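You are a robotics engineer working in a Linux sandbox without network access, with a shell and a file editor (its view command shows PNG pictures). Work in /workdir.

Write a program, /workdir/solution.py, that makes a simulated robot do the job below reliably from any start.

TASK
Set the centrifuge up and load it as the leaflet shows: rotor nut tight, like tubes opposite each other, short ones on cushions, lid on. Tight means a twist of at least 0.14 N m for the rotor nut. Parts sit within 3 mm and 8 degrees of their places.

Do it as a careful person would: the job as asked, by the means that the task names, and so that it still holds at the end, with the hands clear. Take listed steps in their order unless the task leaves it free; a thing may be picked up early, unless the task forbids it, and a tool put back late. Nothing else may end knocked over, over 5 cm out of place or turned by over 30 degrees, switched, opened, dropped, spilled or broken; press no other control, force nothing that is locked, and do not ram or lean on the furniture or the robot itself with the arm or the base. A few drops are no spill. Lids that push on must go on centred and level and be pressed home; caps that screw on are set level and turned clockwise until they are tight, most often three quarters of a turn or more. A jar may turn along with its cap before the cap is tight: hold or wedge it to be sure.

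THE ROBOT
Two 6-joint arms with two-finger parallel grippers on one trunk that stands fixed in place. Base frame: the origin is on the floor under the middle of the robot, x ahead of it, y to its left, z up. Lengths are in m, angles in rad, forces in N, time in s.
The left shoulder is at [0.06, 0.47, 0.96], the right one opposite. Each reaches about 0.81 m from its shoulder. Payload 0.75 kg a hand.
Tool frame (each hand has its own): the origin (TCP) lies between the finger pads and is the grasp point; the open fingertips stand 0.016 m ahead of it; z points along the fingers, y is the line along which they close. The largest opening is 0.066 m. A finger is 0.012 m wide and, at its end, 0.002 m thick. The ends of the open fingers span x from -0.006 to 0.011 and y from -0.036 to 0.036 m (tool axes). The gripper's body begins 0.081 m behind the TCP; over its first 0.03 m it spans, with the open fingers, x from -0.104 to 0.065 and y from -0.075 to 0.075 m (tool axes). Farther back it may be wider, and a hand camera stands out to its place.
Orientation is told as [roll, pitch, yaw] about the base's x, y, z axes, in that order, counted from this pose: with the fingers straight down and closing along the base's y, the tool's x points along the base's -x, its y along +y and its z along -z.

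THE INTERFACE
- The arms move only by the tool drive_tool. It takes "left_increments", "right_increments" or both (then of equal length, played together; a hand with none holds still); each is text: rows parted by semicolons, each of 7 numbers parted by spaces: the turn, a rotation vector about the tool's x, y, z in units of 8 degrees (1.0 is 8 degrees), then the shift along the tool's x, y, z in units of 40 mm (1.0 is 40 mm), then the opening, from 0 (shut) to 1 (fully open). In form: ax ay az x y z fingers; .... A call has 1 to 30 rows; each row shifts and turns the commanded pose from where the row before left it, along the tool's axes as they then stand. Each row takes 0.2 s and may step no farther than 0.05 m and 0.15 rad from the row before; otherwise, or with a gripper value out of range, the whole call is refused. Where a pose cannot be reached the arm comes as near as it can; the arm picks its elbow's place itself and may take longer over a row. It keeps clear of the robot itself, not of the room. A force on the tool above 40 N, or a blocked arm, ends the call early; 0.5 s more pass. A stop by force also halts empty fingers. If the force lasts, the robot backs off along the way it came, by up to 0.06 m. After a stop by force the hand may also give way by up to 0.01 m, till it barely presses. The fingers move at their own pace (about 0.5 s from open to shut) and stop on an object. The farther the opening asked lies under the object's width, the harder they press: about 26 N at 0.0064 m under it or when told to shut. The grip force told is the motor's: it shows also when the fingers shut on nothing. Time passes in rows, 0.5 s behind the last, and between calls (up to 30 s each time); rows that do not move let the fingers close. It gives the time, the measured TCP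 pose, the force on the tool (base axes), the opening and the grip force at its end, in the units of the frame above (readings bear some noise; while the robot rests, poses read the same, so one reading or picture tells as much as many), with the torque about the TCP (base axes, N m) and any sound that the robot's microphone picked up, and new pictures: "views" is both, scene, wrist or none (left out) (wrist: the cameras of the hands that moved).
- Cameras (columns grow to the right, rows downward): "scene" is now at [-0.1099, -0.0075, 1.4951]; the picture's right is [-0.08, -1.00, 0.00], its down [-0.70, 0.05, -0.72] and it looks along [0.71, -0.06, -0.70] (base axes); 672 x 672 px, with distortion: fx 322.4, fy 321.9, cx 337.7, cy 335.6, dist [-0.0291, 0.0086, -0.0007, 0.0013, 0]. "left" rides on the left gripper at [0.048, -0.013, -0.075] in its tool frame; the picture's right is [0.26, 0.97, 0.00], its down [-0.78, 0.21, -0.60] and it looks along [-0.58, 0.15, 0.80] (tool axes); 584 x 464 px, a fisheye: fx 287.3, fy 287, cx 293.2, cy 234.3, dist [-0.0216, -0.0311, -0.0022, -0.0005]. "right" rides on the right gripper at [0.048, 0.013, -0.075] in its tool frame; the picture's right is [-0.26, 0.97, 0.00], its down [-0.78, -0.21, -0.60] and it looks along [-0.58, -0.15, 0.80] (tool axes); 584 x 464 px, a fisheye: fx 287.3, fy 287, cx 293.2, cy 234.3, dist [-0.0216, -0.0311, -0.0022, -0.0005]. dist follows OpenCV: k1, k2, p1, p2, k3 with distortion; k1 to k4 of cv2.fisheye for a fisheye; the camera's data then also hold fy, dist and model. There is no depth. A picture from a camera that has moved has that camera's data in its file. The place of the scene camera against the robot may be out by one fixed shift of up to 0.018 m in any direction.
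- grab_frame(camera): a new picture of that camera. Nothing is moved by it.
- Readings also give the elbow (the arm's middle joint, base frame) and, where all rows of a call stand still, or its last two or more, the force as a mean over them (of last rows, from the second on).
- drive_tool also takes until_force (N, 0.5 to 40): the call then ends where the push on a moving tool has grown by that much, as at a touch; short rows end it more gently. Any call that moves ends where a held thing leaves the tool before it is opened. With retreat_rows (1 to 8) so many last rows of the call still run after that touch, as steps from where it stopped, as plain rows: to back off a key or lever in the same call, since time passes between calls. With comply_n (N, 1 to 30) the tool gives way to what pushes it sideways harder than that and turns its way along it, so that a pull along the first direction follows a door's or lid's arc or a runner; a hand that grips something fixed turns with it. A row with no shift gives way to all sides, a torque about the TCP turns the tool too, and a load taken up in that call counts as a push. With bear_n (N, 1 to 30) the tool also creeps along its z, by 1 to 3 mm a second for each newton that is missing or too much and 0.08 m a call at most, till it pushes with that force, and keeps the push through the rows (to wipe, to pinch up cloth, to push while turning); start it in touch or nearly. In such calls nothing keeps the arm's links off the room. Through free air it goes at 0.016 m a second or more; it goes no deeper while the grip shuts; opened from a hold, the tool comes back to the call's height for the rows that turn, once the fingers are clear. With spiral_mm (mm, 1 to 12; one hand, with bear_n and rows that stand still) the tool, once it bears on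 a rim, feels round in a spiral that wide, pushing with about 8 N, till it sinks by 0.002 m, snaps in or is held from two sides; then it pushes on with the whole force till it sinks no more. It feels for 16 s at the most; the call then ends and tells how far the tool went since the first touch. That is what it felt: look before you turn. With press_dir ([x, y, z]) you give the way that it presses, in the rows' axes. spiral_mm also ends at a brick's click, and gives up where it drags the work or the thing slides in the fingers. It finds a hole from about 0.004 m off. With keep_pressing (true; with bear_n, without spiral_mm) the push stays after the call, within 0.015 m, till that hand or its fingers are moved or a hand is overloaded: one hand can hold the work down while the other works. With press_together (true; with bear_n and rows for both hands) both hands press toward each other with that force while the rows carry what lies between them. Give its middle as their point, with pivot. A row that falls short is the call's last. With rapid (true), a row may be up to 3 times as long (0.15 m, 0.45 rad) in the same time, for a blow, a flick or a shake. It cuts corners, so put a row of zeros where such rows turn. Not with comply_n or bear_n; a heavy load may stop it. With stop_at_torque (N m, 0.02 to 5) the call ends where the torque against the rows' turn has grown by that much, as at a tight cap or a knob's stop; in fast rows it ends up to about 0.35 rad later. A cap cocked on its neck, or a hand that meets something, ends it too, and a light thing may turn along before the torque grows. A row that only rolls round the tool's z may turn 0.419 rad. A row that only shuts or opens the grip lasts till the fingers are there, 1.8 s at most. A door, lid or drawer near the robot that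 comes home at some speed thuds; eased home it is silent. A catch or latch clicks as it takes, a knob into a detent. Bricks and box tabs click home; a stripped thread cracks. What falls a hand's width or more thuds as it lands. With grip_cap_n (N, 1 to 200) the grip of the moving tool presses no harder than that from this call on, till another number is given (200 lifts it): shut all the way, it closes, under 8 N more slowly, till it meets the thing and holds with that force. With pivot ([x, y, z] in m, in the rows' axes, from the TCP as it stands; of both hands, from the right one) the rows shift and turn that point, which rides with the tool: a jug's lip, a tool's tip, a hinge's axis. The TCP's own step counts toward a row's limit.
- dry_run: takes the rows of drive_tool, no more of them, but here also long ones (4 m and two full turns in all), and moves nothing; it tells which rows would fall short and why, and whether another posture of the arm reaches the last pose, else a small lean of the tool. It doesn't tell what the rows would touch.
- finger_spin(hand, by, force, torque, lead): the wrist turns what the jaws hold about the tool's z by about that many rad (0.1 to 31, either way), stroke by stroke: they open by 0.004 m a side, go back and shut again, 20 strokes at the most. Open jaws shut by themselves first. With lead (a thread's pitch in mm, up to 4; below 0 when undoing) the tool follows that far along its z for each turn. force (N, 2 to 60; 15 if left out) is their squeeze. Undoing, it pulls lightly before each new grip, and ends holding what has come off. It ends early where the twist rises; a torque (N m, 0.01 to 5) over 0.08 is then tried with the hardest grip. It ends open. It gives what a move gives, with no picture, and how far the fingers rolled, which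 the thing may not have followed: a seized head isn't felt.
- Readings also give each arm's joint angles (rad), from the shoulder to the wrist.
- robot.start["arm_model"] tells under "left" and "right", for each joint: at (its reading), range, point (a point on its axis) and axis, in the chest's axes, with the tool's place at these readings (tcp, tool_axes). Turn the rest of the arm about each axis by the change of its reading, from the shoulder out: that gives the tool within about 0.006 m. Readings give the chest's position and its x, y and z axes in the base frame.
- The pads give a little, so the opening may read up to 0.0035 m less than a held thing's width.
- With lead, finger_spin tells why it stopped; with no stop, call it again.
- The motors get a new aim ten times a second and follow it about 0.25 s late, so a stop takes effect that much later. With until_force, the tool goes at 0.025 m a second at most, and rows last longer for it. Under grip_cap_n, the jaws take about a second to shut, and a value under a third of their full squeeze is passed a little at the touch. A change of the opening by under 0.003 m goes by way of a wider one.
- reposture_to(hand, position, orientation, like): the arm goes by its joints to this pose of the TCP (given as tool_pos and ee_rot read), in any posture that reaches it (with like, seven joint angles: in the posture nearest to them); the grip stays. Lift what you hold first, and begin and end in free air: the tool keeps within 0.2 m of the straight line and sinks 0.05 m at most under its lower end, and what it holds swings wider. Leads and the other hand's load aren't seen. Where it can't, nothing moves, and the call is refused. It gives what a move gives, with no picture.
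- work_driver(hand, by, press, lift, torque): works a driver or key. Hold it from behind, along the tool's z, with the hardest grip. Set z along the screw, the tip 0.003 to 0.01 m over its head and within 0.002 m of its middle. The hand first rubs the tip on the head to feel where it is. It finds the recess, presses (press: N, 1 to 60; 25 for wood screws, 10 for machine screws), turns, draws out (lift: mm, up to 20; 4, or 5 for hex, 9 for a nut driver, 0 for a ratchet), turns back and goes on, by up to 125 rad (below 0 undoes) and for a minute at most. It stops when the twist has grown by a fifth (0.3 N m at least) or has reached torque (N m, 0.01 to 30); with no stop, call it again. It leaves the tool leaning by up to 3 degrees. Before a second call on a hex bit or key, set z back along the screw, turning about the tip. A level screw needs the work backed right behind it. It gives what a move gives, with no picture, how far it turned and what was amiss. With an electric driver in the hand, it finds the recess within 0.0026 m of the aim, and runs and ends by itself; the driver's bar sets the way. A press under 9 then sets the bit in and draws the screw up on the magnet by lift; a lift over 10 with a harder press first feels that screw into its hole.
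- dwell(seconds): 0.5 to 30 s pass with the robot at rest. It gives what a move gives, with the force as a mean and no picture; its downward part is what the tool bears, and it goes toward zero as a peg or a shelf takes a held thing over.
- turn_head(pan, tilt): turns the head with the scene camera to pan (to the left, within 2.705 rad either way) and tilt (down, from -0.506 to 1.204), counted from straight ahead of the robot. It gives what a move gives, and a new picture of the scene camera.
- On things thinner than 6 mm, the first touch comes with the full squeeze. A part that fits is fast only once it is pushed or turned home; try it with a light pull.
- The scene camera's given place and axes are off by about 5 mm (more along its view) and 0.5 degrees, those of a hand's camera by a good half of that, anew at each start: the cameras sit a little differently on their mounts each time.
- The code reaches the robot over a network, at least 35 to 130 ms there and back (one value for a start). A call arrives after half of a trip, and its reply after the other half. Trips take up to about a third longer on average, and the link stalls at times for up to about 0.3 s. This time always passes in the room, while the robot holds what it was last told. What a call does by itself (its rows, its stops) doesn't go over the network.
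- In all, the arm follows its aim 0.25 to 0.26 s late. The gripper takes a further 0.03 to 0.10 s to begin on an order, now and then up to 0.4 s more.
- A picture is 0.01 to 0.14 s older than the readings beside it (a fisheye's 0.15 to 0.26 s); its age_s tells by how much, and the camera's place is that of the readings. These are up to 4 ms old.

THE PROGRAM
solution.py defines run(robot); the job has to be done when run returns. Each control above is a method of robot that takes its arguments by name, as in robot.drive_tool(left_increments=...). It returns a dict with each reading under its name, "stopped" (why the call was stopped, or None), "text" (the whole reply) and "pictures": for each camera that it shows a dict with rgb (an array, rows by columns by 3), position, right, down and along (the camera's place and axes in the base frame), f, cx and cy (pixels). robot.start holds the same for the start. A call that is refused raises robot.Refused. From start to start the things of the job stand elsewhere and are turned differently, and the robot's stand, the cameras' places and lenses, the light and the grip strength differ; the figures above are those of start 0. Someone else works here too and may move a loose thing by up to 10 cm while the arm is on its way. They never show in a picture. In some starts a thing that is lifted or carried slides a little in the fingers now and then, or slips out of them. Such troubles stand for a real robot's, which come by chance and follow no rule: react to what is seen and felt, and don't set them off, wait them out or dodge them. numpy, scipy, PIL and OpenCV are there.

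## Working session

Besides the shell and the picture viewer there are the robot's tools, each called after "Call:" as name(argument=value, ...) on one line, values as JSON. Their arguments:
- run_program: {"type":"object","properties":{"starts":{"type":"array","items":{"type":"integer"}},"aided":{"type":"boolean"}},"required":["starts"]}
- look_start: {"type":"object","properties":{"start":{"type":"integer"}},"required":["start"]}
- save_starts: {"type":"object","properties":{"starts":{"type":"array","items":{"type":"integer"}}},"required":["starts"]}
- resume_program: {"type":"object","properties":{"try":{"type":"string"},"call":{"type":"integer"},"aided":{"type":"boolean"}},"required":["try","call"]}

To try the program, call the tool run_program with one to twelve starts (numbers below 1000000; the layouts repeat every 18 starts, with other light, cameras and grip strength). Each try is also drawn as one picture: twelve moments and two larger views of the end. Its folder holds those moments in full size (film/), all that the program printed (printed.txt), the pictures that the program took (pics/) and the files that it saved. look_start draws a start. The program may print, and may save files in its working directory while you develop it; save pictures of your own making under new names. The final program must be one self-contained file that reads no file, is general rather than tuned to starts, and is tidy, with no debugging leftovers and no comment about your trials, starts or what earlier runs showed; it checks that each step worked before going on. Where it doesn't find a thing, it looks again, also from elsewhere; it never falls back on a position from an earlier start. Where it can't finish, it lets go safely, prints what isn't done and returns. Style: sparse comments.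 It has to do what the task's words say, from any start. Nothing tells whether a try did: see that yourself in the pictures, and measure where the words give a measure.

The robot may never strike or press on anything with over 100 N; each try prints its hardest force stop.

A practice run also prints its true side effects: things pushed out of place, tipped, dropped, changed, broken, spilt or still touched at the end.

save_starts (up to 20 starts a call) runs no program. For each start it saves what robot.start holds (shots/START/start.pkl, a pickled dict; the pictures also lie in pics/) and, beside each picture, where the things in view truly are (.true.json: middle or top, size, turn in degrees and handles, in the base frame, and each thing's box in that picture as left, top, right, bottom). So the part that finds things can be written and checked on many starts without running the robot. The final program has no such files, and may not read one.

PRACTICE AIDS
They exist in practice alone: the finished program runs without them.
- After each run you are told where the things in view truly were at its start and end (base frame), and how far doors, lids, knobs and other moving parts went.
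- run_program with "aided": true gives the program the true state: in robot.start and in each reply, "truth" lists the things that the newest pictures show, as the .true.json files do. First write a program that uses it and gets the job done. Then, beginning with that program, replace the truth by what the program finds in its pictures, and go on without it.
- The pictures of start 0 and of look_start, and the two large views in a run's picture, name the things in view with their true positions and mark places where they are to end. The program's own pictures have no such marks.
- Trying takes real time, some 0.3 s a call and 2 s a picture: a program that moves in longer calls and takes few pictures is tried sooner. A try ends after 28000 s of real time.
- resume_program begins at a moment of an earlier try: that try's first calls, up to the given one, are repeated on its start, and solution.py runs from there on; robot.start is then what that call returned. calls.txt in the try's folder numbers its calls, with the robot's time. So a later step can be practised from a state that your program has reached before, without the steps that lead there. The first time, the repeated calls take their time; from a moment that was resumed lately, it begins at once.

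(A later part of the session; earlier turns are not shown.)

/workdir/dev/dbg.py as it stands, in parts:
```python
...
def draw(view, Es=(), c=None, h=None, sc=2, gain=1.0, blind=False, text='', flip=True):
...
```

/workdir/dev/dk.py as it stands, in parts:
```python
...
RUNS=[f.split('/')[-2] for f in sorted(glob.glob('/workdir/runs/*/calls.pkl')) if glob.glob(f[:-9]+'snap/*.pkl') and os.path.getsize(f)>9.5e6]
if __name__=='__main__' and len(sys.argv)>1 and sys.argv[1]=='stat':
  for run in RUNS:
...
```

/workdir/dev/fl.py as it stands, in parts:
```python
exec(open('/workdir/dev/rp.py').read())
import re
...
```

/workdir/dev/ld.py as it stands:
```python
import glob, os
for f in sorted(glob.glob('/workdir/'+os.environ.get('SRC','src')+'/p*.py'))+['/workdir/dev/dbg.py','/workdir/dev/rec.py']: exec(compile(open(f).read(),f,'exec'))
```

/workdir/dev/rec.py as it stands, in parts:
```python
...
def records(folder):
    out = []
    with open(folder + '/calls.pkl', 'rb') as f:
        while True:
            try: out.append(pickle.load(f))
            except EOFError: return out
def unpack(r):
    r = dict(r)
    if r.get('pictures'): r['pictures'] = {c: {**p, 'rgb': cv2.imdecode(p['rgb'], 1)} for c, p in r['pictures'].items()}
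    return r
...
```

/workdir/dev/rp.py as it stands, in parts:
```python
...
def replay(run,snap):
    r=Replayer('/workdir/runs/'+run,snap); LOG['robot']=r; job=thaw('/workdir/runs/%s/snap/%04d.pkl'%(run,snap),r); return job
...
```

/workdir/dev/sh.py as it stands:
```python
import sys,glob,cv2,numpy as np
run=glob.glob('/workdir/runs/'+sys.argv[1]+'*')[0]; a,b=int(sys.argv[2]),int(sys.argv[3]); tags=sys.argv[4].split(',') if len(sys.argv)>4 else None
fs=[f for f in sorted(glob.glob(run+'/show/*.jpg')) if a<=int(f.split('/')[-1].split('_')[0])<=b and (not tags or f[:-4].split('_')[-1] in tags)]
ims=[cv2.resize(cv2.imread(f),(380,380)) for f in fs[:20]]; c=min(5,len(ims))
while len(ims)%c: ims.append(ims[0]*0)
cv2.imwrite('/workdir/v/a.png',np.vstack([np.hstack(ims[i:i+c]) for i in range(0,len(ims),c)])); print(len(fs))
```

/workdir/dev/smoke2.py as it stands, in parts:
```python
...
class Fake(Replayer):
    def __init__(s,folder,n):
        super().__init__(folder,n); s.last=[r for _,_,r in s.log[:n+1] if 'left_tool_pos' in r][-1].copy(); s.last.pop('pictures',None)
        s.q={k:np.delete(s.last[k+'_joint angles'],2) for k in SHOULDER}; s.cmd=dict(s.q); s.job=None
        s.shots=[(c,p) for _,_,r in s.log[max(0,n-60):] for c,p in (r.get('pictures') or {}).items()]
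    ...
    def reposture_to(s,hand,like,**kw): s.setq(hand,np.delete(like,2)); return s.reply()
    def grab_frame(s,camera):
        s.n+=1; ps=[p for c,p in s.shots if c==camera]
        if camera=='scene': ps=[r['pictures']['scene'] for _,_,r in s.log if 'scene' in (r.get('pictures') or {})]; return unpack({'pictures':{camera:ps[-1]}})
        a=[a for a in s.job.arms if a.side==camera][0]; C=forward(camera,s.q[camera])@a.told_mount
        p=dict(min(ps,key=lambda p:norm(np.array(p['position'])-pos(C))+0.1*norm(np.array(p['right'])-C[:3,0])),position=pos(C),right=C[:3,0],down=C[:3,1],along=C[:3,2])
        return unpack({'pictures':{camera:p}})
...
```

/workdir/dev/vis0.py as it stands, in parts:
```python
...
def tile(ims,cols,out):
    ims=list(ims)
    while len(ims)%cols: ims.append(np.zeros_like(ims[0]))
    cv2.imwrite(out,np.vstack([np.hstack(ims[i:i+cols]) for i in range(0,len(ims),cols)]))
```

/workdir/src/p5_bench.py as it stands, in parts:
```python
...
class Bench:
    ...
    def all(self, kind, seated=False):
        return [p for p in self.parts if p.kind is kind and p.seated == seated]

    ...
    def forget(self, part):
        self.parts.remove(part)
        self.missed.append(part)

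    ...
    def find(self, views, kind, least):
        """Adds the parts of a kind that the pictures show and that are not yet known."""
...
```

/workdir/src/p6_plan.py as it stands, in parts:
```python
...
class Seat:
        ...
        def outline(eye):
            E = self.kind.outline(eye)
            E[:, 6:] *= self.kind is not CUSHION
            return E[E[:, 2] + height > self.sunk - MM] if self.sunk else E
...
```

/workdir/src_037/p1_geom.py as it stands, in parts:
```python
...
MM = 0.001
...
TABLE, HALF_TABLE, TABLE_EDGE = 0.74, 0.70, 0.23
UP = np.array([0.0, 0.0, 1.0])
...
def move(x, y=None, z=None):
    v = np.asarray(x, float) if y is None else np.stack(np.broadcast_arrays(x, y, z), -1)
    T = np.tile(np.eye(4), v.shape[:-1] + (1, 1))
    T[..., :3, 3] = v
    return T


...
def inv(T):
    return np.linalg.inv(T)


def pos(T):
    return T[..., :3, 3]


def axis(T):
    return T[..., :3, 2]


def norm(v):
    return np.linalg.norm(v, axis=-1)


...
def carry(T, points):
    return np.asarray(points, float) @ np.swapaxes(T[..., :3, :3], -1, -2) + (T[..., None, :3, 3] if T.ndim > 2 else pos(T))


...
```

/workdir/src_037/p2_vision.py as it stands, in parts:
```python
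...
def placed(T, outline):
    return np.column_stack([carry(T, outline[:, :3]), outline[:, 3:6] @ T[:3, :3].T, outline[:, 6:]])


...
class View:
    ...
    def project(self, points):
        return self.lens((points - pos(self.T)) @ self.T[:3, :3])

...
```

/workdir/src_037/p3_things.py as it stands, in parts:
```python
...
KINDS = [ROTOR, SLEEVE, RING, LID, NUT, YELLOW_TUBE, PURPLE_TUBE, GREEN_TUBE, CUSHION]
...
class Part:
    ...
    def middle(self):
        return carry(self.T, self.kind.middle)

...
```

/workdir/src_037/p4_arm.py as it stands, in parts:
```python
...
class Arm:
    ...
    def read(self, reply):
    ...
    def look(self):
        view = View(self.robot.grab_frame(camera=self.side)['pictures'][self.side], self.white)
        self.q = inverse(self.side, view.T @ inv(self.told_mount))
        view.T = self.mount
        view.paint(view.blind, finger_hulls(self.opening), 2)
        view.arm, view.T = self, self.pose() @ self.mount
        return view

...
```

```bash
cd /workdir; cat dev/raw.py dev/rp.py dev/dbg.py; cat dev/rec.py | head -120; grep -n "green" runs/037_start{72,78,82,84,86}/log.txt | grep "far\|found\|near" | cut -c1-150 | awk 'NR%2==1' | head -70
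```

```text
# raw.py RUN n... : raw pictures at call numbers, upscaled crop
exec(open('/workdir/dev/ld.py').read())
R=records(glob.glob('/workdir/runs/'+sys.argv[1]+'*')[0]); ims=[]
crop=[int(x) for x in os.environ['C'].split(',')] if 'C' in os.environ else None
for n in sys.argv[2:]:
    r=unpack(R[int(n)][2])
    for c,p in (r.get('pictures') or {}).items():
        v=View(p); v.rgb=p['rgb'].astype(np.float32)
        ims.append(draw(v,c=crop[:2],h=crop[2],sc=320/crop[2],text='%s %s'%(n,c),gain=1.3) if crop else draw(v,sc=1.1,text='%s %s'%(n,c),gain=1.3))
    if os.environ.get('T'):
        for t in r.get('truth') or []:
            if os.environ['T'] in t['name']: print(n,{k:v for k,v in t.items() if k not in('box','handles')})
tile(ims,min(len(ims),3))
exec(open('/workdir/dev/ld.py').read())
def replay(run,snap):
    r=Replayer('/workdir/runs/'+run,snap); LOG['robot']=r; job=thaw('/workdir/runs/%s/snap/%04d.pkl'%(run,snap),r); return job
show=lambda *a:0
snapshot=lambda *a:0
import pickle, json, glob, os, sys, time
np.set_printoptions(linewidth=200, suppress=True, precision=2)
def draw(view, Es=(), c=None, h=None, sc=2, gain=1.0, blind=False, text='', flip=True):
    im=np.clip(255*(view.rgb[...,::-1]/255.)**(1/gain),0,255).astype(np.uint8)
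    if blind: im[view.blind>0]=im[view.blind>0]//2+np.array([0,40,0],np.uint8)
    if c is None: x0=y0=0; W,H=view.size
    else: x0,y0,W,H=c[0]-h,c[1]-h,2*h,2*h
    M=np.array([[sc,0,-x0*sc+(sc-1)/2],[0,sc,-y0*sc+(sc-1)/2]],float)
    im=cv2.warpAffine(im,M,(int(W*sc),int(H*sc)),flags=cv2.INTER_CUBIC)
    for i,E in enumerate(Es):
        for q in view.project(np.atleast_2d(E)[:,:3]):
            if np.all(abs(q)<3000): cv2.circle(im,tuple((M@[q[0],q[1],1]*16).astype(int)),14,[(0,255,0),(0,255,255),(255,255,0),(255,0,255)][i%4],-1,cv2.LINE_AA,4)
    if flip and view.fisheye: im=im[::-1,::-1].copy()
    if text: cv2.putText(im,text,(4,16),0,0.5,(0,255,255),1)
    return im
def tile(ims,cols,out='/workdir/v/a.png'):
    ims=list(ims); H=max(i.shape[0] for i in ims); W=max(i.shape[1] for i in ims)
    ims=[cv2.copyMakeBorder(i,0,H-i.shape[0],0,W-i.shape[1],0) for i in ims]
    while len(ims)%cols: ims.append(np.zeros_like(ims[0]))
    cv2.imwrite(out,np.vstack([np.hstack(ims[i:i+cols]) for i in range(0,len(ims),cols)]))
def six(T): v=untwist(T); return np.r_[v[:3]/DEG,v[3:]/MM].round(1)
def truth(s): return json.load(open(f'/workdir/shots/{s}/pics/000_scene.true.json'))['things']
def true_machine(s):
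    c=[t for t in truth(s) if t['name']=='centrifuge'][0]
    return move(*c['centre'][:2],TABLE)@rz(np.radians(c['yaw']+90))@move(0.025,0,0)
NAMES={'damper ring':'RING','rotor':'ROTOR','tube sleeve':'SLEEVE','tube cushion':'CUSHION','short green-capped tube':'GREEN_TUBE','purple-capped tube':'PURPLE_TUBE','yellow-capped tube':'YELLOW_TUBE'}
def true_parts(things):
    out=[]
    for t in things:
        k=globals().get(NAMES.get(t['name'],'LID' if 'lid' in t['name'] else 'NUT' if 'nut' in t['name'] else '-'))
        if k: out.append((k,move(*t['centre'][:2],t['foot_top_z'][0])@rz(np.radians(t['yaw'])),t))
    return out
def all_true(lists):
    out=[]
    for things in lists:
        for k,T,t in true_parts(things or []):
            if not any(k is k2 and norm(pos(T)-pos(T2))<0.004 for k2,T2,_ in out): out.append((k,T,t))
    return out

LIMIT = 3600
class Recorder:
    """Passes calls on to the robot and keeps the replies."""
    def __init__(s, robot):
        s.robot, s.Refused, s.start, s.n, s.t0 = robot, robot.Refused, robot.start, 0, time.time()
        s.f = open('calls.pkl', 'wb'); s.keep('start', {}, robot.start); s.truth = robot.start.get('truth'); s.pics = 0; s.busy = 0
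    def keep(s, name, kw, r):
        r = {k: v for k, v in r.items() if k not in SHOULDER and k != 'scene'}
        if r.get('pictures'): r['pictures'] = {c: {**p, 'rgb': cv2.imencode('.png', p['rgb'])[1]} for c, p in r['pictures'].items()}
        pickle.dump((name, kw, r), s.f); s.f.flush()
    def __getattr__(s, name):
        def call(**kw):
            if time.time() - s.t0 > LIMIT: raise Done('time')
            t = time.time(); r = getattr(s.robot, name)(**kw); s.busy += time.time() - t; s.n += 1; s.keep(name, kw, r)
            if r.get('pictures'): s.truth = r.get('truth'); s.pics += 1
            return r
        return call
def records(folder):
    out = []
    with open(folder + '/calls.pkl', 'rb') as f:
        while True:
            try: out.append(pickle.load(f))
            except EOFError: return out
def unpack(r):
    r = dict(r)
    if r.get('pictures'): r['pictures'] = {c: {**p, 'rgb': cv2.imdecode(p['rgb'], 1)} for c, p in r['pictures'].items()}
    return r
class Done(BaseException): pass
class Replayer:
    def __init__(s, folder, n=0):
        s.log = records(folder); s.n = n; s.start = unpack(s.log[n][2]); s.Refused = KeyError; s.truth = s.start.get('truth'); s.t0 = time.time(); s.pics = 0; s.busy = 0
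    def __getattr__(s, name):
        def call(**kw):
            s.n += 1
            if s.n >= len(s.log) or s.log[s.n][0] != name: raise Done((s.n, name))
            r = unpack(s.log[s.n][2])
            if r.get('pictures'): s.truth = r.get('truth')
            return r
        return call
LOG={'t0':time.time(),'robot':None,'shows':[],'f':None,'n':0}
def note(*a):
    r=LOG['robot']
    if LOG['f'] is None: LOG['f']=open('log.txt','w') if r is not None and not isinstance(r,Replayer) else sys.stdout
    print('%3d %4d'%(r.n if r else 0,time.time()-LOG['t0']),*a,file=LOG['f'],flush=True)
def show(tag,view,shape,T):
    r=LOG['robot']; E=view.outline(shape,T)
    if not len(E): return
    uv=view.project(E[:,:3]); c=(uv.min(0)+uv.max(0))/2; h=int(max(45,np.ptp(uv,axis=0).max()/2+15))
    os.makedirs('show',exist_ok=True); LOG['n']+=1
    cv2.imwrite('show/%04d_%03d_%s.jpg'%(r.n,LOG['n'],tag),draw(view,[E],c=c.astype(int),h=h,sc=190/h,text='%d %s'%(r.n,tag),gain=1.3))
class _P(pickle.Pickler):
    def persistent_id(s,o):
        if isinstance(o,Kind): return o.name
        if type(o).__name__=='method': return 'method'
        if type(o).__name__=='function' and o.__name__ in ('<lambda>','swept'): return 'barred'
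        if isinstance(o,(Recorder,Replayer)): return 'robot'
        if isinstance(o,type) and o.__name__ in ('Job','Arm','Bench','Planner','Part','Seat','Stopover','Bed'): return 'class '+o.__name__
def snapshot(job):
    r=LOG['robot']; os.makedirs('snap',exist_ok=True)
    with open('snap/%04d.pkl'%r.n,'wb') as f: _P(f).dump(job)
    note('snapshot',round(time.time()-LOG['t0']))
def thaw(path,robot):
    class U(pickle.Unpickler):
        def persistent_load(s,i): return robot if i=='robot' else None if i in ('method','barred') else globals()[i[6:]] if i.startswith('class ') else [k for k in KINDS if k.name==i][0]
    job=U(open(path,'rb')).load(); job.planner.__dict__.setdefault('failed',[]); job.planner.barred=lambda P:np.zeros(len(P),bool)
    for p in job.bench.parts+job.bench.__dict__.get('missed',[]): p.__dict__.setdefault('tray',None)
    if job.__dict__.get('origin') is None: job.origin=pos(job.bench.machine.T)
    steps=[('finding the things','survey'),('making room','make_room'),('damper ring','fit_ring'),('rotor','fit_rotor'),('rotor nut','fit_nut'),('sleeves','fit_sleeves'),('cushions','fit_cushions'),('tubes','fit_tubes'),('lid','fit_lid'),('centrifuge back in its place','put_back')]
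    if 'steps' in job.__dict__: steps=steps[[n for n,_ in steps].index(job.steps[0][0]):] if job.steps else []
    else: steps=steps[1+('room' in job.__dict__.get('seats',{})):]; job.rotor,job.sleeves=None,[]
    job.steps=[(n,getattr(job,m)) for n,m in steps]
    def fill(*seats):
        for s in seats: s.part=s.part or next((p for p in job.bench.all(s.kind,True) if norm(s.offset(p))<0.012),None)
        return Job.fill(job,*seats)
    def pair(arms,seats):
        done=[k for k,s in enumerate(seats) for p in job.bench.all(CUSHION,True) if norm(s.offset(p))<0.012]
        return done[0]%3 if done else Planner.easiest_pair(job.planner,arms,seats)
    fill.__name__=pair.__name__='<lambda>'; job.fill,job.planner.easiest_pair=fill,pair
    return job
def dev_truth(name): return [(t['centre'],t['tilt']) for t in LOG['robot'].truth or [] if name in t['name']]
def restore(robot):
    LOG['robot']=robot; LOG['t0']=time.time()
    if robot.start['clock']<1: return None
    path=open('/workdir/dev/resume.txt').read().strip(); robot.n=int(os.path.basename(path)[:-4])
    job=thaw(path,robot); job.arms[0].twin,job.arms[1].twin=job.arms[::-1]; job.__dict__.setdefault('watcher',None); job.bench.__dict__.setdefault('missed',[])
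    for a in job.arms:
        if a.side+'_tool_pos' in robot.start: a.read(robot.start)
        a.__dict__.setdefault('bias',np.zeros(6)); a.reposture(a.q)
    return job
def finish(robot):
    note('end: %d calls %d pics, %.0f s, %.0f s waiting'%(robot.n,robot.pics,time.time()-LOG['t0'],robot.busy))
runs/037_start72/log.txt:27: 58  194 found green tube 21 [   0.    -0.     0.   720.7 -381.4  740.6] [6.28 0.84]
runs/037_start72/log.txt:743:723 1946 far green tube right 1.00 0.97 67 [  -0.    -0.     0.   483.2 -510.6  740. ] [-0.2 -0.4 -0.4]
runs/037_start72/log.txt:787:764 2030 found green tube 1 [   0.    -0.     0.   732.9 -368.4  740. ] [0.84 0.65]
runs/037_start72/log.txt:795:777 2068 found green tube 1 [  -0.     0.     0.   738.8 -367.9  740. ] [0.97 0.71]
runs/037_start72/log.txt:835:811 2155 found green tube 1 [  -0.     0.     0.   739.7 -366.8  740. ] [0.94 0.71]
runs/037_start72/log.txt:839:817 2176 found green tube 2 [   2.3   90.    -2.3  694.2 -368.   750. ] [1.27 0.65]
runs/037_start78/log.txt:28: 58  183 found green tube 21 [  -0.    -0.    -0.   498.3 -397.3  741.7] [3.83 0.92]
runs/037_start78/log.txt:671:641 1620 found green tube 1 [  -0.    -0.     0.   510.4 -368.3  740. ] [0.77 0.44]
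runs/037_start78/log.txt:676:645 1629 found green tube 1 [  -0.    -0.     0.   512.5 -361.2  740. ] [0.69 0.32]
runs/037_start78/log.txt:683:653 1648 found green tube 1 [   0.    -0.    -0.   523.9 -355.7  740. ] [0.71 0.62]
runs/037_start78/log.txt:688:657 1662 found green tube 1 [   0.    -0.     0.   529.6 -378.1  740. ] [0.7  0.56]
runs/037_start78/log.txt:745:711 1797 found green tube 1 [  -0.    -0.    -0.   534.4 -357.   740. ] [0.81 0.56]
runs/037_start78/log.txt:752:720 1819 found green tube 1 [   0.    -0.     0.   532.6 -379.9  740. ] [0.6  0.65]
runs/037_start78/log.txt:792:754 1880 far green tube right 0.00 0.00 73 [   0.     0.     0.   534.1 -376.9  740. ] [1.5 3.  0. ]
runs/037_start78/log.txt:797:758 1890 far green tube right 0.00 0.00 71 [   0.     0.     0.   532.9 -352.7  740. ] [6. 6. 0.]
runs/037_start78/log.txt:802:764 1905 far green tube right 0.67 0.51 75 [ -19.7   88.4   19.7  491.5 -385.2  747.9] [12.1  3.8  1. ]
runs/037_start78/log.txt:809:772 1923 far green tube right 0.00 0.00 73 [   0.     0.     0.   528.  -356.2  740. ] [4.5 6.  0. ]
runs/037_start78/log.txt:814:778 1943 far green tube right 0.66 0.67 68 [ -19.2   88.5   19.2  478.2 -387.8  747.9] [-1.8  2.1  0.2]
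runs/037_start82/log.txt:28: 56  173 found green tube 21 [   0.     0.    -0.   607.9 -395.7  739.9] [5.35 0.86]
runs/037_start82/log.txt:642:612 1538 found green tube 1 [ -28.    86.8   28.   739.2 -376.6  747.9] [0.64 0.72]
runs/037_start82/log.txt:813:759 1880 found green tube 1 [   0.    -0.     0.   769.5 -342.6  740. ] [0.69 0.44]
runs/037_start82/log.txt:817:763 1891 found green tube 1 [ -28.6   86.7   28.6  741.7 -376.5  747.9] [0.66 0.64]
runs/037_start82/log.txt:823:767 1901 far green tube right 0.00 0.00 73 [   0.     0.     0.   764.4 -345.6  740. ] [-6. -3.  0.]
runs/037_start82/log.txt:827:772 1915 far green tube right 0.00 0.00 73 [   0.     0.     0.   772.  -345.9  740. ] [ 4.5 -4.5  0. ]
runs/037_start82/log.txt:833:821 2021 found green tube 23 [ -34.    85.3   34.   746.8 -382.3  748.3] [1.9  0.58]
runs/037_start82/log.txt:841:825 2031 found green tube 1 [ -29.3   86.5   29.3  742.4 -377.   747.9] [0.68 0.61]
runs/037_start82/log.txt:847:830 2045 far green tube right 0.29 0.27 69 [   0.    -0.    -0.   765.4 -343.9  740. ] [-4.7 -1.8  0. ]
runs/037_start82/log.txt:853:878 2156 found green tube 1 [   0.    -0.     0.   770.4 -341.6  740. ] [0.66 0.47]
runs/037_start82/log.txt:857:882 2170 found green tube 1 [   0.    -0.     0.   767.4 -341.3  740. ] [0.61 0.41]
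runs/037_start82/log.txt:861:886 2189 found green tube 1 [  -0.    -0.    -0.   769.2 -347.6  740. ] [0.7  0.38]
runs/037_start82/log.txt:865:892 2205 found green tube 2 [ -28.6   86.7   28.6  741.8 -377.   748.7] [1.26 0.59]
runs/037_start82/log.txt:873:940 2310 found green tube 23 [ -28.7   86.6   28.7  741.6 -376.6  749. ] [2.55 0.59]
runs/037_start84/log.txt:28: 58  200 found green tube 21 [   0.     0.    -0.   618.9 -438.1  738.9] [5.58 0.76]
runs/037_start84/log.txt:643:624 1676 far green tube right 1.00 0.96 67 [  -0.    -0.     0.   617.7 -438.6  740. ] [ 0.9 -1.   0. ]
runs/037_start86/log.txt:27: 57  192 found green tube 21 [   0.    -0.    -0.   672.5 -160.8  739. ] [9.   0.82]
runs/037_start86/log.txt:689:661 1784 far green tube right 0.94 0.97 71 [   0.    -0.     0.   670.  -162.3  740. ] [-2.5 -1.5  1. ]
runs/037_start86/log.txt:702:675 1817 far green tube right 0.15 0.00 69 [  -0.    -0.    -0.   626.4 -162.8  740. ] [ 7.7 -0.3  0. ]
runs/037_start86/log.txt:706:679 1831 far green tube right 0.85 0.97 71 [  -0.    -0.     0.   771.8 -404.3  740. ] [-5.7 -1.1  1.3]
runs/037_start86/log.txt:745:712 1897 found green tube 1 [   0.     0.     0.   615.1 -186.5  740. ] [0.64 0.38]
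runs/037_start86/log.txt:750:716 1911 found green tube 1 [   0.    -0.    -0.   614.4 -164.4  740. ] [0.85 0.59]
runs/037_start86/log.txt:762:730 1936 found green tube 2 [ 112.3   26.9 -112.3  670.1 -142.3  748.6] [1.19 0.66]
runs/037_start86/log.txt:776:747 1986 found green tube 2 [ 118.7   16.7 -118.7  674.  -147.9  748.2] [1.29 0.65]
runs/037_start86/log.txt:848:838 2434 far green tube right 1.00 0.96 67 [   0.   -0.    0.  617. -509.  740.] [ 0.1 -3.2  0. ]
```

```bash
cd /workdir; sed -n 526,545p runs/037_start75/log.txt | cut -c1-260; echo; sed -n 588,600p runs/037_start87/log.txt | cut -c1-260; sed -n 640,652p runs/037_start87/log.txt | cut -c1-200; echo; sed -n 931,936p runs/037_start73/log.txt | cut -c1-200;  sed -n 968,990p runs/037_start73/log.txt | cut -c1-200; echo; sed -n 651,660p runs/037_start84/log.txt | cut -c1-200; python3 dev/sh.py 037_start73 880 1000 far
```

```text
539 1498   anchor land right 0.98 175 [-0.1 -0.2 -0.1  0.8 -0.5 -0.1]
539 1498   anchor land left 0.94 186 [-0.   0.1 -0.1 -0.3 -0.  -0.5]
539 1498   after 0.98 [56, 56] [-0.2  0.1 -0.  -0.4 -0.1  0.4] [-0.34  0.12  0.36]
539 1498 snapshot 1498
539 1498 options sleeve [0.63 0.11 0.75] [(np.float64(inf), 'l', 'sleeve', [0.528, -0.18, 0.778]), (inf, None, 'sleeve', None), (inf, None, 'sleeve', None), (np.float64(inf), 'l', 'sleeve', [0.334, 0.366, 0.74])]
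539 1499 room ['slee'] 86 0,0:inf -20,0:inf -38,0:inf -55,0:inf -70,0:inf -85,0:inf -86,0:inf -20,-28:inf -38,-28:inf -55,-28:inf -70,-28:inf -85,-28:inf -86,-28:inf -20,28:inf -38,28:inf -55,28:inf -70,28:inf -85,28:inf -86,28:inf -> [0. 0. 0.]
539 1499 TROUBLE no hand can get at the sleeve
545 1514 found sleeve 3 [ 37.   84.4 -37.  629.9 108.  751.2] [0.75 0.79]
545 1514 options sleeve [0.63 0.11 0.75] [(np.float64(inf), 'l', 'sleeve', [0.528, -0.18, 0.778]), (inf, None, 'sleeve', None), (inf, None, 'sleeve', None), (np.float64(inf), 'l', 'sleeve', [0.334, 0.366, 0.74])]
545 1515 room ['slee'] 86 0,0:inf -20,0:inf -38,0:inf -55,0:inf -70,0:inf -85,0:inf -86,0:inf -20,-28:inf -38,-28:inf -55,-28:inf -70,-28:inf -85,-28:inf -86,-28:inf -20,28:inf -38,28:inf -55,28:inf -70,28:inf -85,28:inf -86,28:inf -> [0. 0. 0.]
545 1515 TROUBLE no hand can get at the sleeve
549 1526 found sleeve 2 [ 37.7  84.1 -37.7 630.7 108.6 751.3] [0.52 0.79]
549 1526 options sleeve [0.63 0.11 0.75] [(np.float64(inf), 'l', 'sleeve', [0.528, -0.18, 0.778]), (inf, None, 'sleeve', None), (inf, None, 'sleeve', None), (np.float64(inf), 'l', 'sleeve', [0.334, 0.366, 0.74])]
549 1526 room ['slee'] 86 0,0:inf -20,0:inf -38,0:inf -55,0:inf -70,0:inf -85,0:inf -86,0:inf -20,-28:inf -38,-28:inf -55,-28:inf -70,-28:inf -85,-28:inf -86,-28:inf -20,28:inf -38,28:inf -55,28:inf -70,28:inf -85,28:inf -86,28:inf -> [0. 0. 0.]
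549 1526 TROUBLE no hand can get at the sleeve
596 1649 found sleeve 23 [ 38.3  84.  -38.3 631.4 107.7 749.6] [2.11 0.62]
596 1649 options sleeve [0.63 0.11 0.75] [(np.float64(inf), 'l', 'sleeve', [0.528, -0.18, 0.778]), (inf, None, 'sleeve', None), (inf, None, 'sleeve', None), (np.float64(inf), 'l', 'sleeve', [0.334, 0.366, 0.74])]
596 1649 room ['slee'] 86 0,0:inf -20,0:inf -38,0:inf -55,0:inf -70,0:inf -85,0:inf -86,0:inf -20,-28:inf -38,-28:inf -55,-28:inf -70,-28:inf -85,-28:inf -86,-28:inf -20,28:inf -38,28:inf -55,28:inf -70,28:inf -85,28:inf -86,28:inf -> [0. 0. 0.]
596 1649 TROUBLE no hand can get at the sleeve
602 1665 found sleeve 3 [ 37.3  84.3 -37.3 630.4 108.  750.7] [0.75 0.8 ]

624 1562   anchor land left 0.86 173 [ 0.  -0.  -0.1  0.4 -0.   0. ]
624 1562   anchor land right 0.88 212 [-0.   0.   0.  -0.3 -0.   0.3]
624 1562   after 0.88 [56, 56] [-0.4  0.1 -0.  -0.3 -0.3  0.3] [-0.16  0.18  0.35]
624 1562 snapshot 1562
624 1564 options sleeve [0.6  0.24 0.76] [(np.float64(63.3), 'l', 'sleeve', [0.37, 0.014, 0.778]), (np.float64(66.5), 'l', 'sleeve', [0.341, 0.063, 0.841]), (inf, None, 'sleeve', None), (np.float64(71.6), 'l', 'sleeve', [0.346, 0.454, 0.74])]
624 1564 room [] 65 0,0:0.0 -> [0. 0. 0.]
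624 1564 TROUBLE no hand can get at the sleeve
628 1577 found sleeve 2 [ 126.3    2.2 -126.3  602.1  240.   755.5] [0.7  0.68]
628 1579 options sleeve [0.6  0.24 0.76] [(np.float64(57.1), 'l', 'sleeve', [0.37, 0.014, 0.778]), (np.float64(59.7), 'l', 'sleeve', [0.341, 0.063, 0.841]), (inf, None, 'sleeve', None), (np.float64(62.3), 'l', 'sleeve', [0.346, 0.454, 0.74])]
628 1579 room [] 65 0,0:0.0 -> [0. 0. 0.]
628 1579 TROUBLE no hand can get at the sleeve
632 1590 found sleeve 2 [ 125.     4.8 -125.   601.8  242.3  755.5] [0.72 0.65]
632 1592 options sleeve [0.6  0.24 0.76] [(np.float64(55.1), 'l', 'sleeve', [0.37, 0.014, 0.778]), (np.float64(58.0), 'l', 'sleeve', [0.341, 0.063, 0.841]), (inf, None, 'sleeve', None), (np.float64(60.3), 'l', 'sleeve', [0.346, 0.454, 0.74])]
812 2091 options sleeve [0.6  0.23 0.76] [(np.float64(15.6), 'l', 'sleeve', [0.37, 0.014, 0.778]), (np.float64(17.1), 'l', 'sleeve', [0.341, 0.063, 0.841]), (inf, None, 'sleeve', None), (np.float64(19
812 2091 room [] 65 0,0:0.0 -> [0. 0. 0.]
814 2098   tray 0.72 [ 0.  -0.   0.5 -0.9 -1.3 -0. ]
814 2098 far sleeve left 0.39 0.07 79 [  6.6  89.8  -6.6 527.8 246.3 755.5] [-70.9  17.8   0.7]
814 2098   grip 33.9 [-12.4 -94.4  11.4  65.5   0.   16.9] [0.3  1.13 0.69 0.31 1.39 0.04]
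816 2103   tray 0.76 [-0.  -0.  -0.1  0.5 -1.1 -0. ]
816 2103 far sleeve left 0.55 0.84 78 [-126.1    2.6  126.1  603.1  238.8  755.5] [75.3 -7.6  0. ]
816 2103   grip 90.0 [  52.4 -126.5  -21.7   47.5    0.    55.3] [0.33 0.75 2.03 2.75 0.73 1.07]
816 2103 TROUBLE no grip was found on the sleeve
818 2108 options sleeve [0.6  0.24 0.76] [(np.float64(90.0), 'l', 'sleeve', [0.37, 0.014, 0.778]), (np.float64(92.8), 'l', 'sleeve', [0.351, -0.125, 0.841]), (inf, None, 'sleeve', None), (np.float64(9
818 2108 room [] 65 0,0:0.0 -> [0. 0. 0.]
818 2108 TROUBLE no hand can get at the sleeve
864 2221 found sleeve 23 [-115.7   21.6  115.7  603.2  228.5  766.7] [1.17 0.38]

966 2533 LETTING GO purple tube [   2.9   -9.8   -0.1  570.1 -374.6  820.8]
969 2538 TROUBLE the purple tube slipped out of the fingers
987 2576 found purple tube 9 [  -6.3   89.8    6.3  352.2 -106.4  836.4] [0.5  0.66]
987 2578 options green tube [ 0.59 -0.48  0.75] [(np.float64(6.6), 'r', 'green tube', [0.418, -0.068, 0.797]), (inf, None, 'green tube', None)]
989 2585   tray 0.42 [-0.  -0.   0.1 -0.7  3.5 -0. ]
989 2585 far green tube right 0.74 0.91 68 [   0.6   90.    -0.6  591.4 -482.3  747.9] [ 0.1 -0.1  0. ]
1016 2666 snapshot 2666
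1016 2667 options purple tube [ 0.35 -0.11  0.84] [(np.float64(22.2), 'r', 'purple tube', [0.488, -0.093, 0.78]), (np.float64(23.4), 'r', 'purple tube', [0.332, -0.617, 0.74]), (inf, None, 'purple tub
1016 2667 room [] 47 0,0:0.0 -> [0. 0. 0.]
1018 2676 far purple tube right 0.29 0.00 45 [-127.2    0.1  127.2  504.7  -92.2  836.8] [152.4  14.2   0.4]
1018 2676 TROUBLE the purple tube is not where it was
1020 2680 found purple tube 1 [  -0.     0.    -0.   456.  -133.7  828. ] [0.54 0.35]
1020 2680 options purple tube [ 0.46 -0.13  0.83] [(np.float64(0.3), 'r', 'purple tube', [0.488, -0.093, 0.78])]
1022 2686 far purple tube right 0.35 0.49 79 [  -0.    -0.    -0.   445.1 -128.4  828.3] [-10.9   5.3   0.3]
1022 2686   grip 0.3 [  63.5 -153.3   -8.4   23.3   -0.    84.6] [ 0.72  0.45  1.45  0.03  1.   -0.07]
1024 2690   near 0.12 81 [-1.9 -2.6 -0.3] [   0.     0.     0.   443.1 -131.   828. ]
1024 2690 TROUBLE the purple tube is not where it was
1028 2701 found purple tube 2 [  -0.     0.    -0.   450.5 -193.6  828.2] [0.61 0.35]
1028 2701 options purple tube [ 0.45 -0.19  0.83] [(np.float64(0.3), 'r', 'purple tube', [0.488, -0.093, 0.78])]
1031 2711 far purple tube right 0.41 0.55 81 [   0.    -0.    -0.   453.7 -188.8  828.4] [3.2 4.8 0.2]
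1031 2712   grip 0.3 [ 102.  -132.9  -13.4   23.3   -0.    84.6] [ 0.55  0.39  1.55  0.21  1.04 -0.84]
1033 2715   near 0.29 81 [-3.1 -1.5 -1.7] [   0.     0.     0.   450.6 -190.2  826.7]
1033 2715 TROUBLE the purple tube is not where it was
1035 2719 found purple tube 1 [   0.     0.    -0.   380.8 -145.9  827.8] [0.99 0.53]
1035 2719 found purple tube 1 [   0.    -0.    -0.   447.8 -179.2  827.6] [0.97 0.44]
1035 2719 found purple tube 1 [   0.     0.    -0.   444.1 -142.8  828.6] [0.66 0.68]
1035 2719 options purple tube [ 0.38 -0.15  0.83] [(np.float64(0.3), 'r', 'purple tube', [0.488, -0.093, 0.78])]
1037 2724 gone purple tube [   0.    -0.    -0.   447.8 -179.2  827.6]
1037 2724 gone purple tube [   0.     0.    -0.   444.1 -142.8  828.6]

631 1688 LETTING GO green tube [  -0.1  -14.8    0.3  626.6 -420.5  817.2]
634 1693 TROUBLE the green tube slipped out of the fingers
698 1858 STOPPED Traceback (most recent call last):
  File "solution.py", line 2429, in run
    stage()
    ~~~~~^^
  File "solution.py", line 2411, in work
    self.steps[0][1]()
    ~~~~~~~~~~~~~~~~^^
  File "solution.py", line 2395, in fit_tubes
5
```

View /workdir/v/a.png

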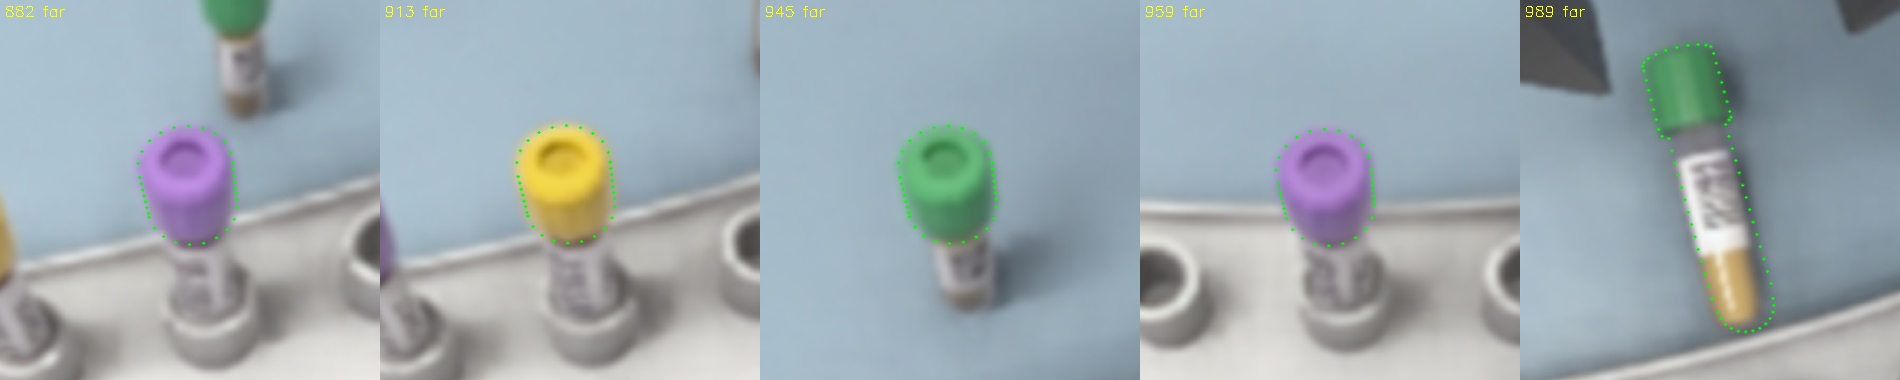

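```bash
cd /workdir; cat > /tmp/r.py <<'E'
exec(open('/workdir/dev/ld.py').read())
ims=[]
for run,a,b,m in (('037_start73',970,977,3),('037_start84',635,642,3),('037_start75',540,550,3),('037_start87',625,633,3)):
    R=records('/workdir/runs/'+run); k=0
    for n in range(a,b+1):
        for c,p in (unpack(R[n][2]).get('pictures') or {}).items():
            if k<m:
                v=View(p); v.rgb=p['rgb'].astype(np.float32); k+=1
                ims.append(draw(v,c=(292,232),h=110,sc=2,text='%s %s %s'%(run[-2:],n,c),gain=1.3))
tile(ims,4)
E
python3 /tmp/r.py
```

```text
(no output)
```

View /workdir/v/a.png

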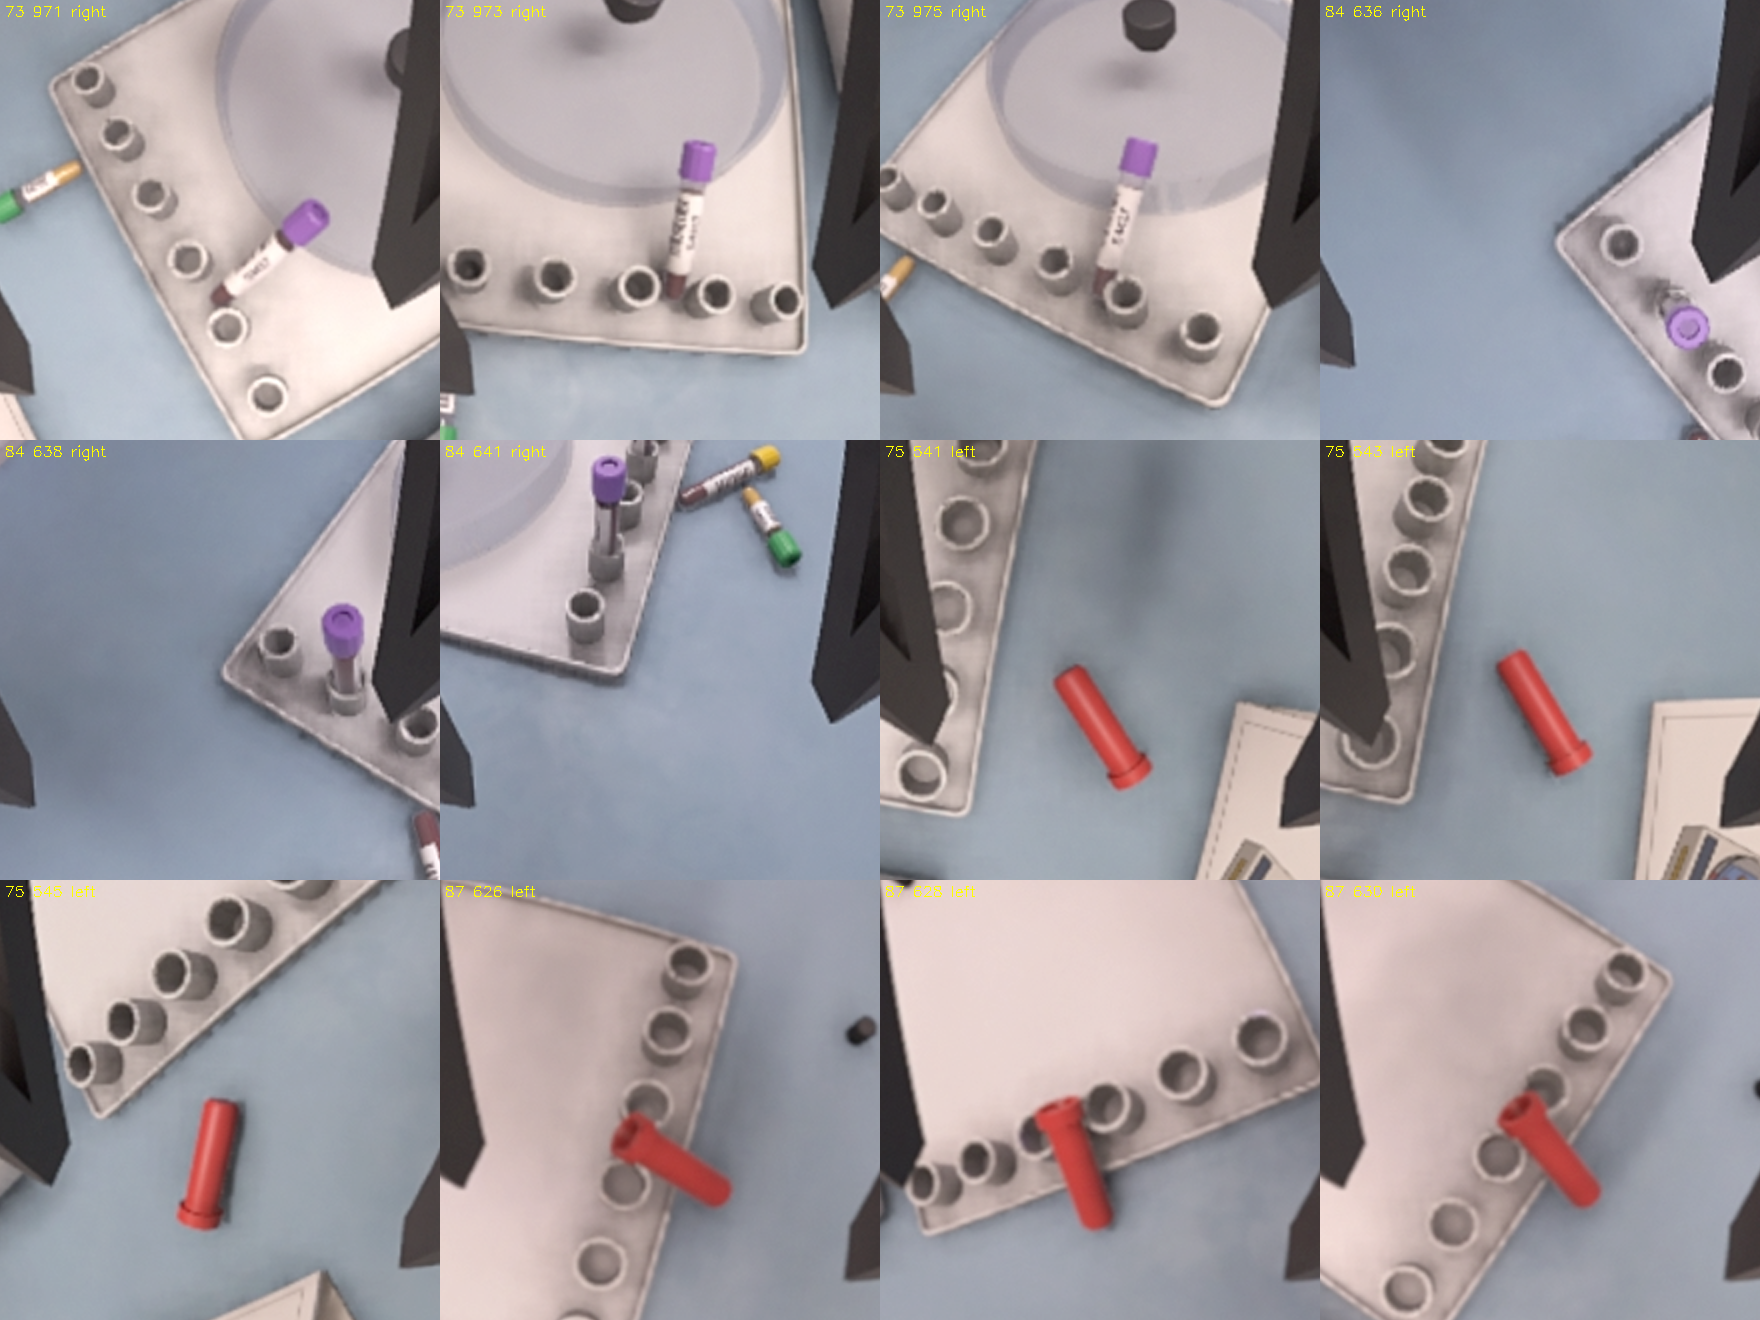

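```bash
cd /workdir; cat > dev/fallen.py <<'E'
# offline: find dropped parts in the pictures that followed each drop
exec(open('/workdir/dev/rp.py').read())
import re
V=os.environ.get('V')
if not V: note=lambda *a:0
def views_of(job,a,b,m):
    r=job.robot; out=[]
    for n in range(a,min(b,len(r.log))):
        ps=r.log[n][2].get('pictures') or {}
        for side in ps:
            if side!='scene' and r.log[n][0]=='grab_frame' and len(out)<m:
                arm=[x for x in job.arms if x.side==side][0]; arm.held=None; arm.fix=np.eye(4)
                for _,_,x in r.log[max(0,n-3):n]:
                    if 'left_tool_pos' in x:
                        for y in job.arms: y.read(x)
                r.n=n-1; v=arm.look(); v.n=n; out.append(v)
    return out
def cases():
    for run in sorted(glob.glob('/workdir/runs/03[7-9]_start*/log.txt')+glob.glob('/workdir/runs/04*_start*/log.txt')):
        for l in open(run):
            m=re.match(r'\s*(\d+)\s+\d+ LETTING GO (.*?) \[(.*)\]',l)
            if m and m[2] not in ('rotor','rotor nut','damper ring','lid'): yield run.split('/')[-2],int(m[1]),[k for k in KINDS if k.name==m[2]][0],np.array(m[3].split(),float)[3:]*MM
def setup(run,n,kind,at):
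    snap=max(int(f[:-4]) for f in os.listdir('/workdir/runs/%s/snap'%run) if int(f[:-4])<n)
    job=replay(run,snap); job.arms[0].twin,job.arms[1].twin=job.arms[::-1]; b=job.bench
    p=min(b.all(kind),key=lambda p:norm(pos(p.T)-at)); p.T=move(at); b.forget(p)
    return job
if __name__=='__main__':
    ims=[]; only=sys.argv[1:]
    for run,n,kind,at in cases():
        if only and not any(o in '%s:%d'%(run,n) for o in only): continue
        job=setup(run,n,kind,at); b=job.bench; vs=views_of(job,n+3,n+int(os.environ.get('W',40)),int(os.environ.get('M',4))); t0=time.time(); res='none'; before=list(b.parts); p=None
        for k in range(int(os.environ.get('K',2)),len(vs)+1):
            b.find(vs[:k],kind,0.5)
            new=[p for p in b.parts if p not in before]
            if new:
                p=new[0]; a=axis(p.T); res='k%d n%d mid %s yaw %.0f pitch %.0f %s'%(k,len(new),(p.middle()*1e3).round(),np.degrees(np.arctan2(a[1],a[0])),np.degrees(np.arcsin(np.clip(a[2],-1,1))),np.round(p.score,2)); break
        print(run[-7:],n,kind.name,[v.n for v in vs],res,'%.1fs'%(time.time()-t0),flush=True)
        for v in vs[max(0,k-2):k]:
            c=v.project(carry(p.T,[0,0,kind.length/2]) if p else at*[1,1,0]+TABLE*UP)
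            ims.append(draw(v,[placed(p.T,kind.outline(carry(inv(p.T),pos(v.T))))] if p else [],c=c.astype(int),h=60 if p else 120,sc=2 if p else 1,text='%s %d'%(run[-3:],v.n),gain=1.3))
    tile(ims,8)
E
python3 dev/fallen.py
```

```text
start72 602 cushion [607, 609, 611, 619] k2 n1 mid [429. 406. 746.] yaw 58 pitch 0 [1.44 0.99] 0.2s
start72 679 yellow tube [684, 686, 688, 690] k2 n1 mid [ 541. -202.  819.] yaw 116 pitch 90 [0.86 0.53] 0.1s
start72 759 green tube [764, 767, 769, 771] k2 n1 mid [ 733. -368.  795.] yaw -161 pitch 90 [0.84 0.65] 0.0s
start73 952 green tube [957, 959, 961, 971] k2 n1 mid [ 645. -483.  750.] yaw -6 pitch 0 [1.24 0.75] 0.1s
start73 966 purple tube [971, 973, 975, 977] none 0.1s
start75 344 sleeve [349, 351, 353, 355] k2 n1 mid [653.  83. 750.] yaw -48 pitch 0 [0.55 0.83] 0.1s
start78 589 yellow tube [594, 596, 598, 607] k2 n1 mid [ 612. -157.  750.] yaw -25 pitch -0 [0.76 0.66] 0.1s
start78 636 green tube [641, 643, 645, 647] k3 n1 mid [ 529. -366.  745.] yaw 26 pitch -0 [1.8  0.63] 0.2s
start78 666 purple tube [671, 673, 675, 677] k2 n1 mid [ 731. -241.  748.] yaw 51 pitch 0 [0.7  0.77] 0.1s
start80 691 purple tube [696, 698, 700, 708] k2 n1 mid [ 551. -253.  817.] yaw -51 pitch 90 [1.88 0.85] 0.1s
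start82 562 yellow tube [567, 569, 571, 579] k2 n1 mid [ 519. -381.  751.] yaw -95 pitch 0 [0.95 0.71] 0.1s
start82 607 green tube [612, 614, 616, 625] k2 n1 mid [ 789. -344.  745.] yaw 37 pitch -0 [1.11 0.53] 0.1s
start82 651 purple tube [656, 658, 660, 669] k2 n1 mid [ 537. -424.  753.] yaw -87 pitch 0 [1.28 0.72] 0.1s
start84 584 yellow tube [589, 591, 593, 602] k2 n1 mid [ 633. -249.  747.] yaw 51 pitch 0 [1.35 0.63] 0.2s
start84 631 green tube [636, 638, 641, 643] none 0.0s
start86 578 purple tube [583, 585, 587, 595] k2 n1 mid [ 642. -258.  748.] yaw 12 pitch -0 [1.31 0.68] 0.1s
start86 623 yellow tube [628, 630, 632, 640] k2 n1 mid [ 626. -325.  748.] yaw -7 pitch 0 [1.31 0.62] 0.1s
start86 668 green tube [673, 675, 677, 679] k2 n1 mid [ 622. -167.  747.] yaw -153 pitch 0 [1.18 0.68] 0.1s
start87 552 sleeve [557, 559, 561, 563] k2 n1 mid [570. 244. 757.] yaw 166 pitch 0 [0.7  0.41] 0.1s
```

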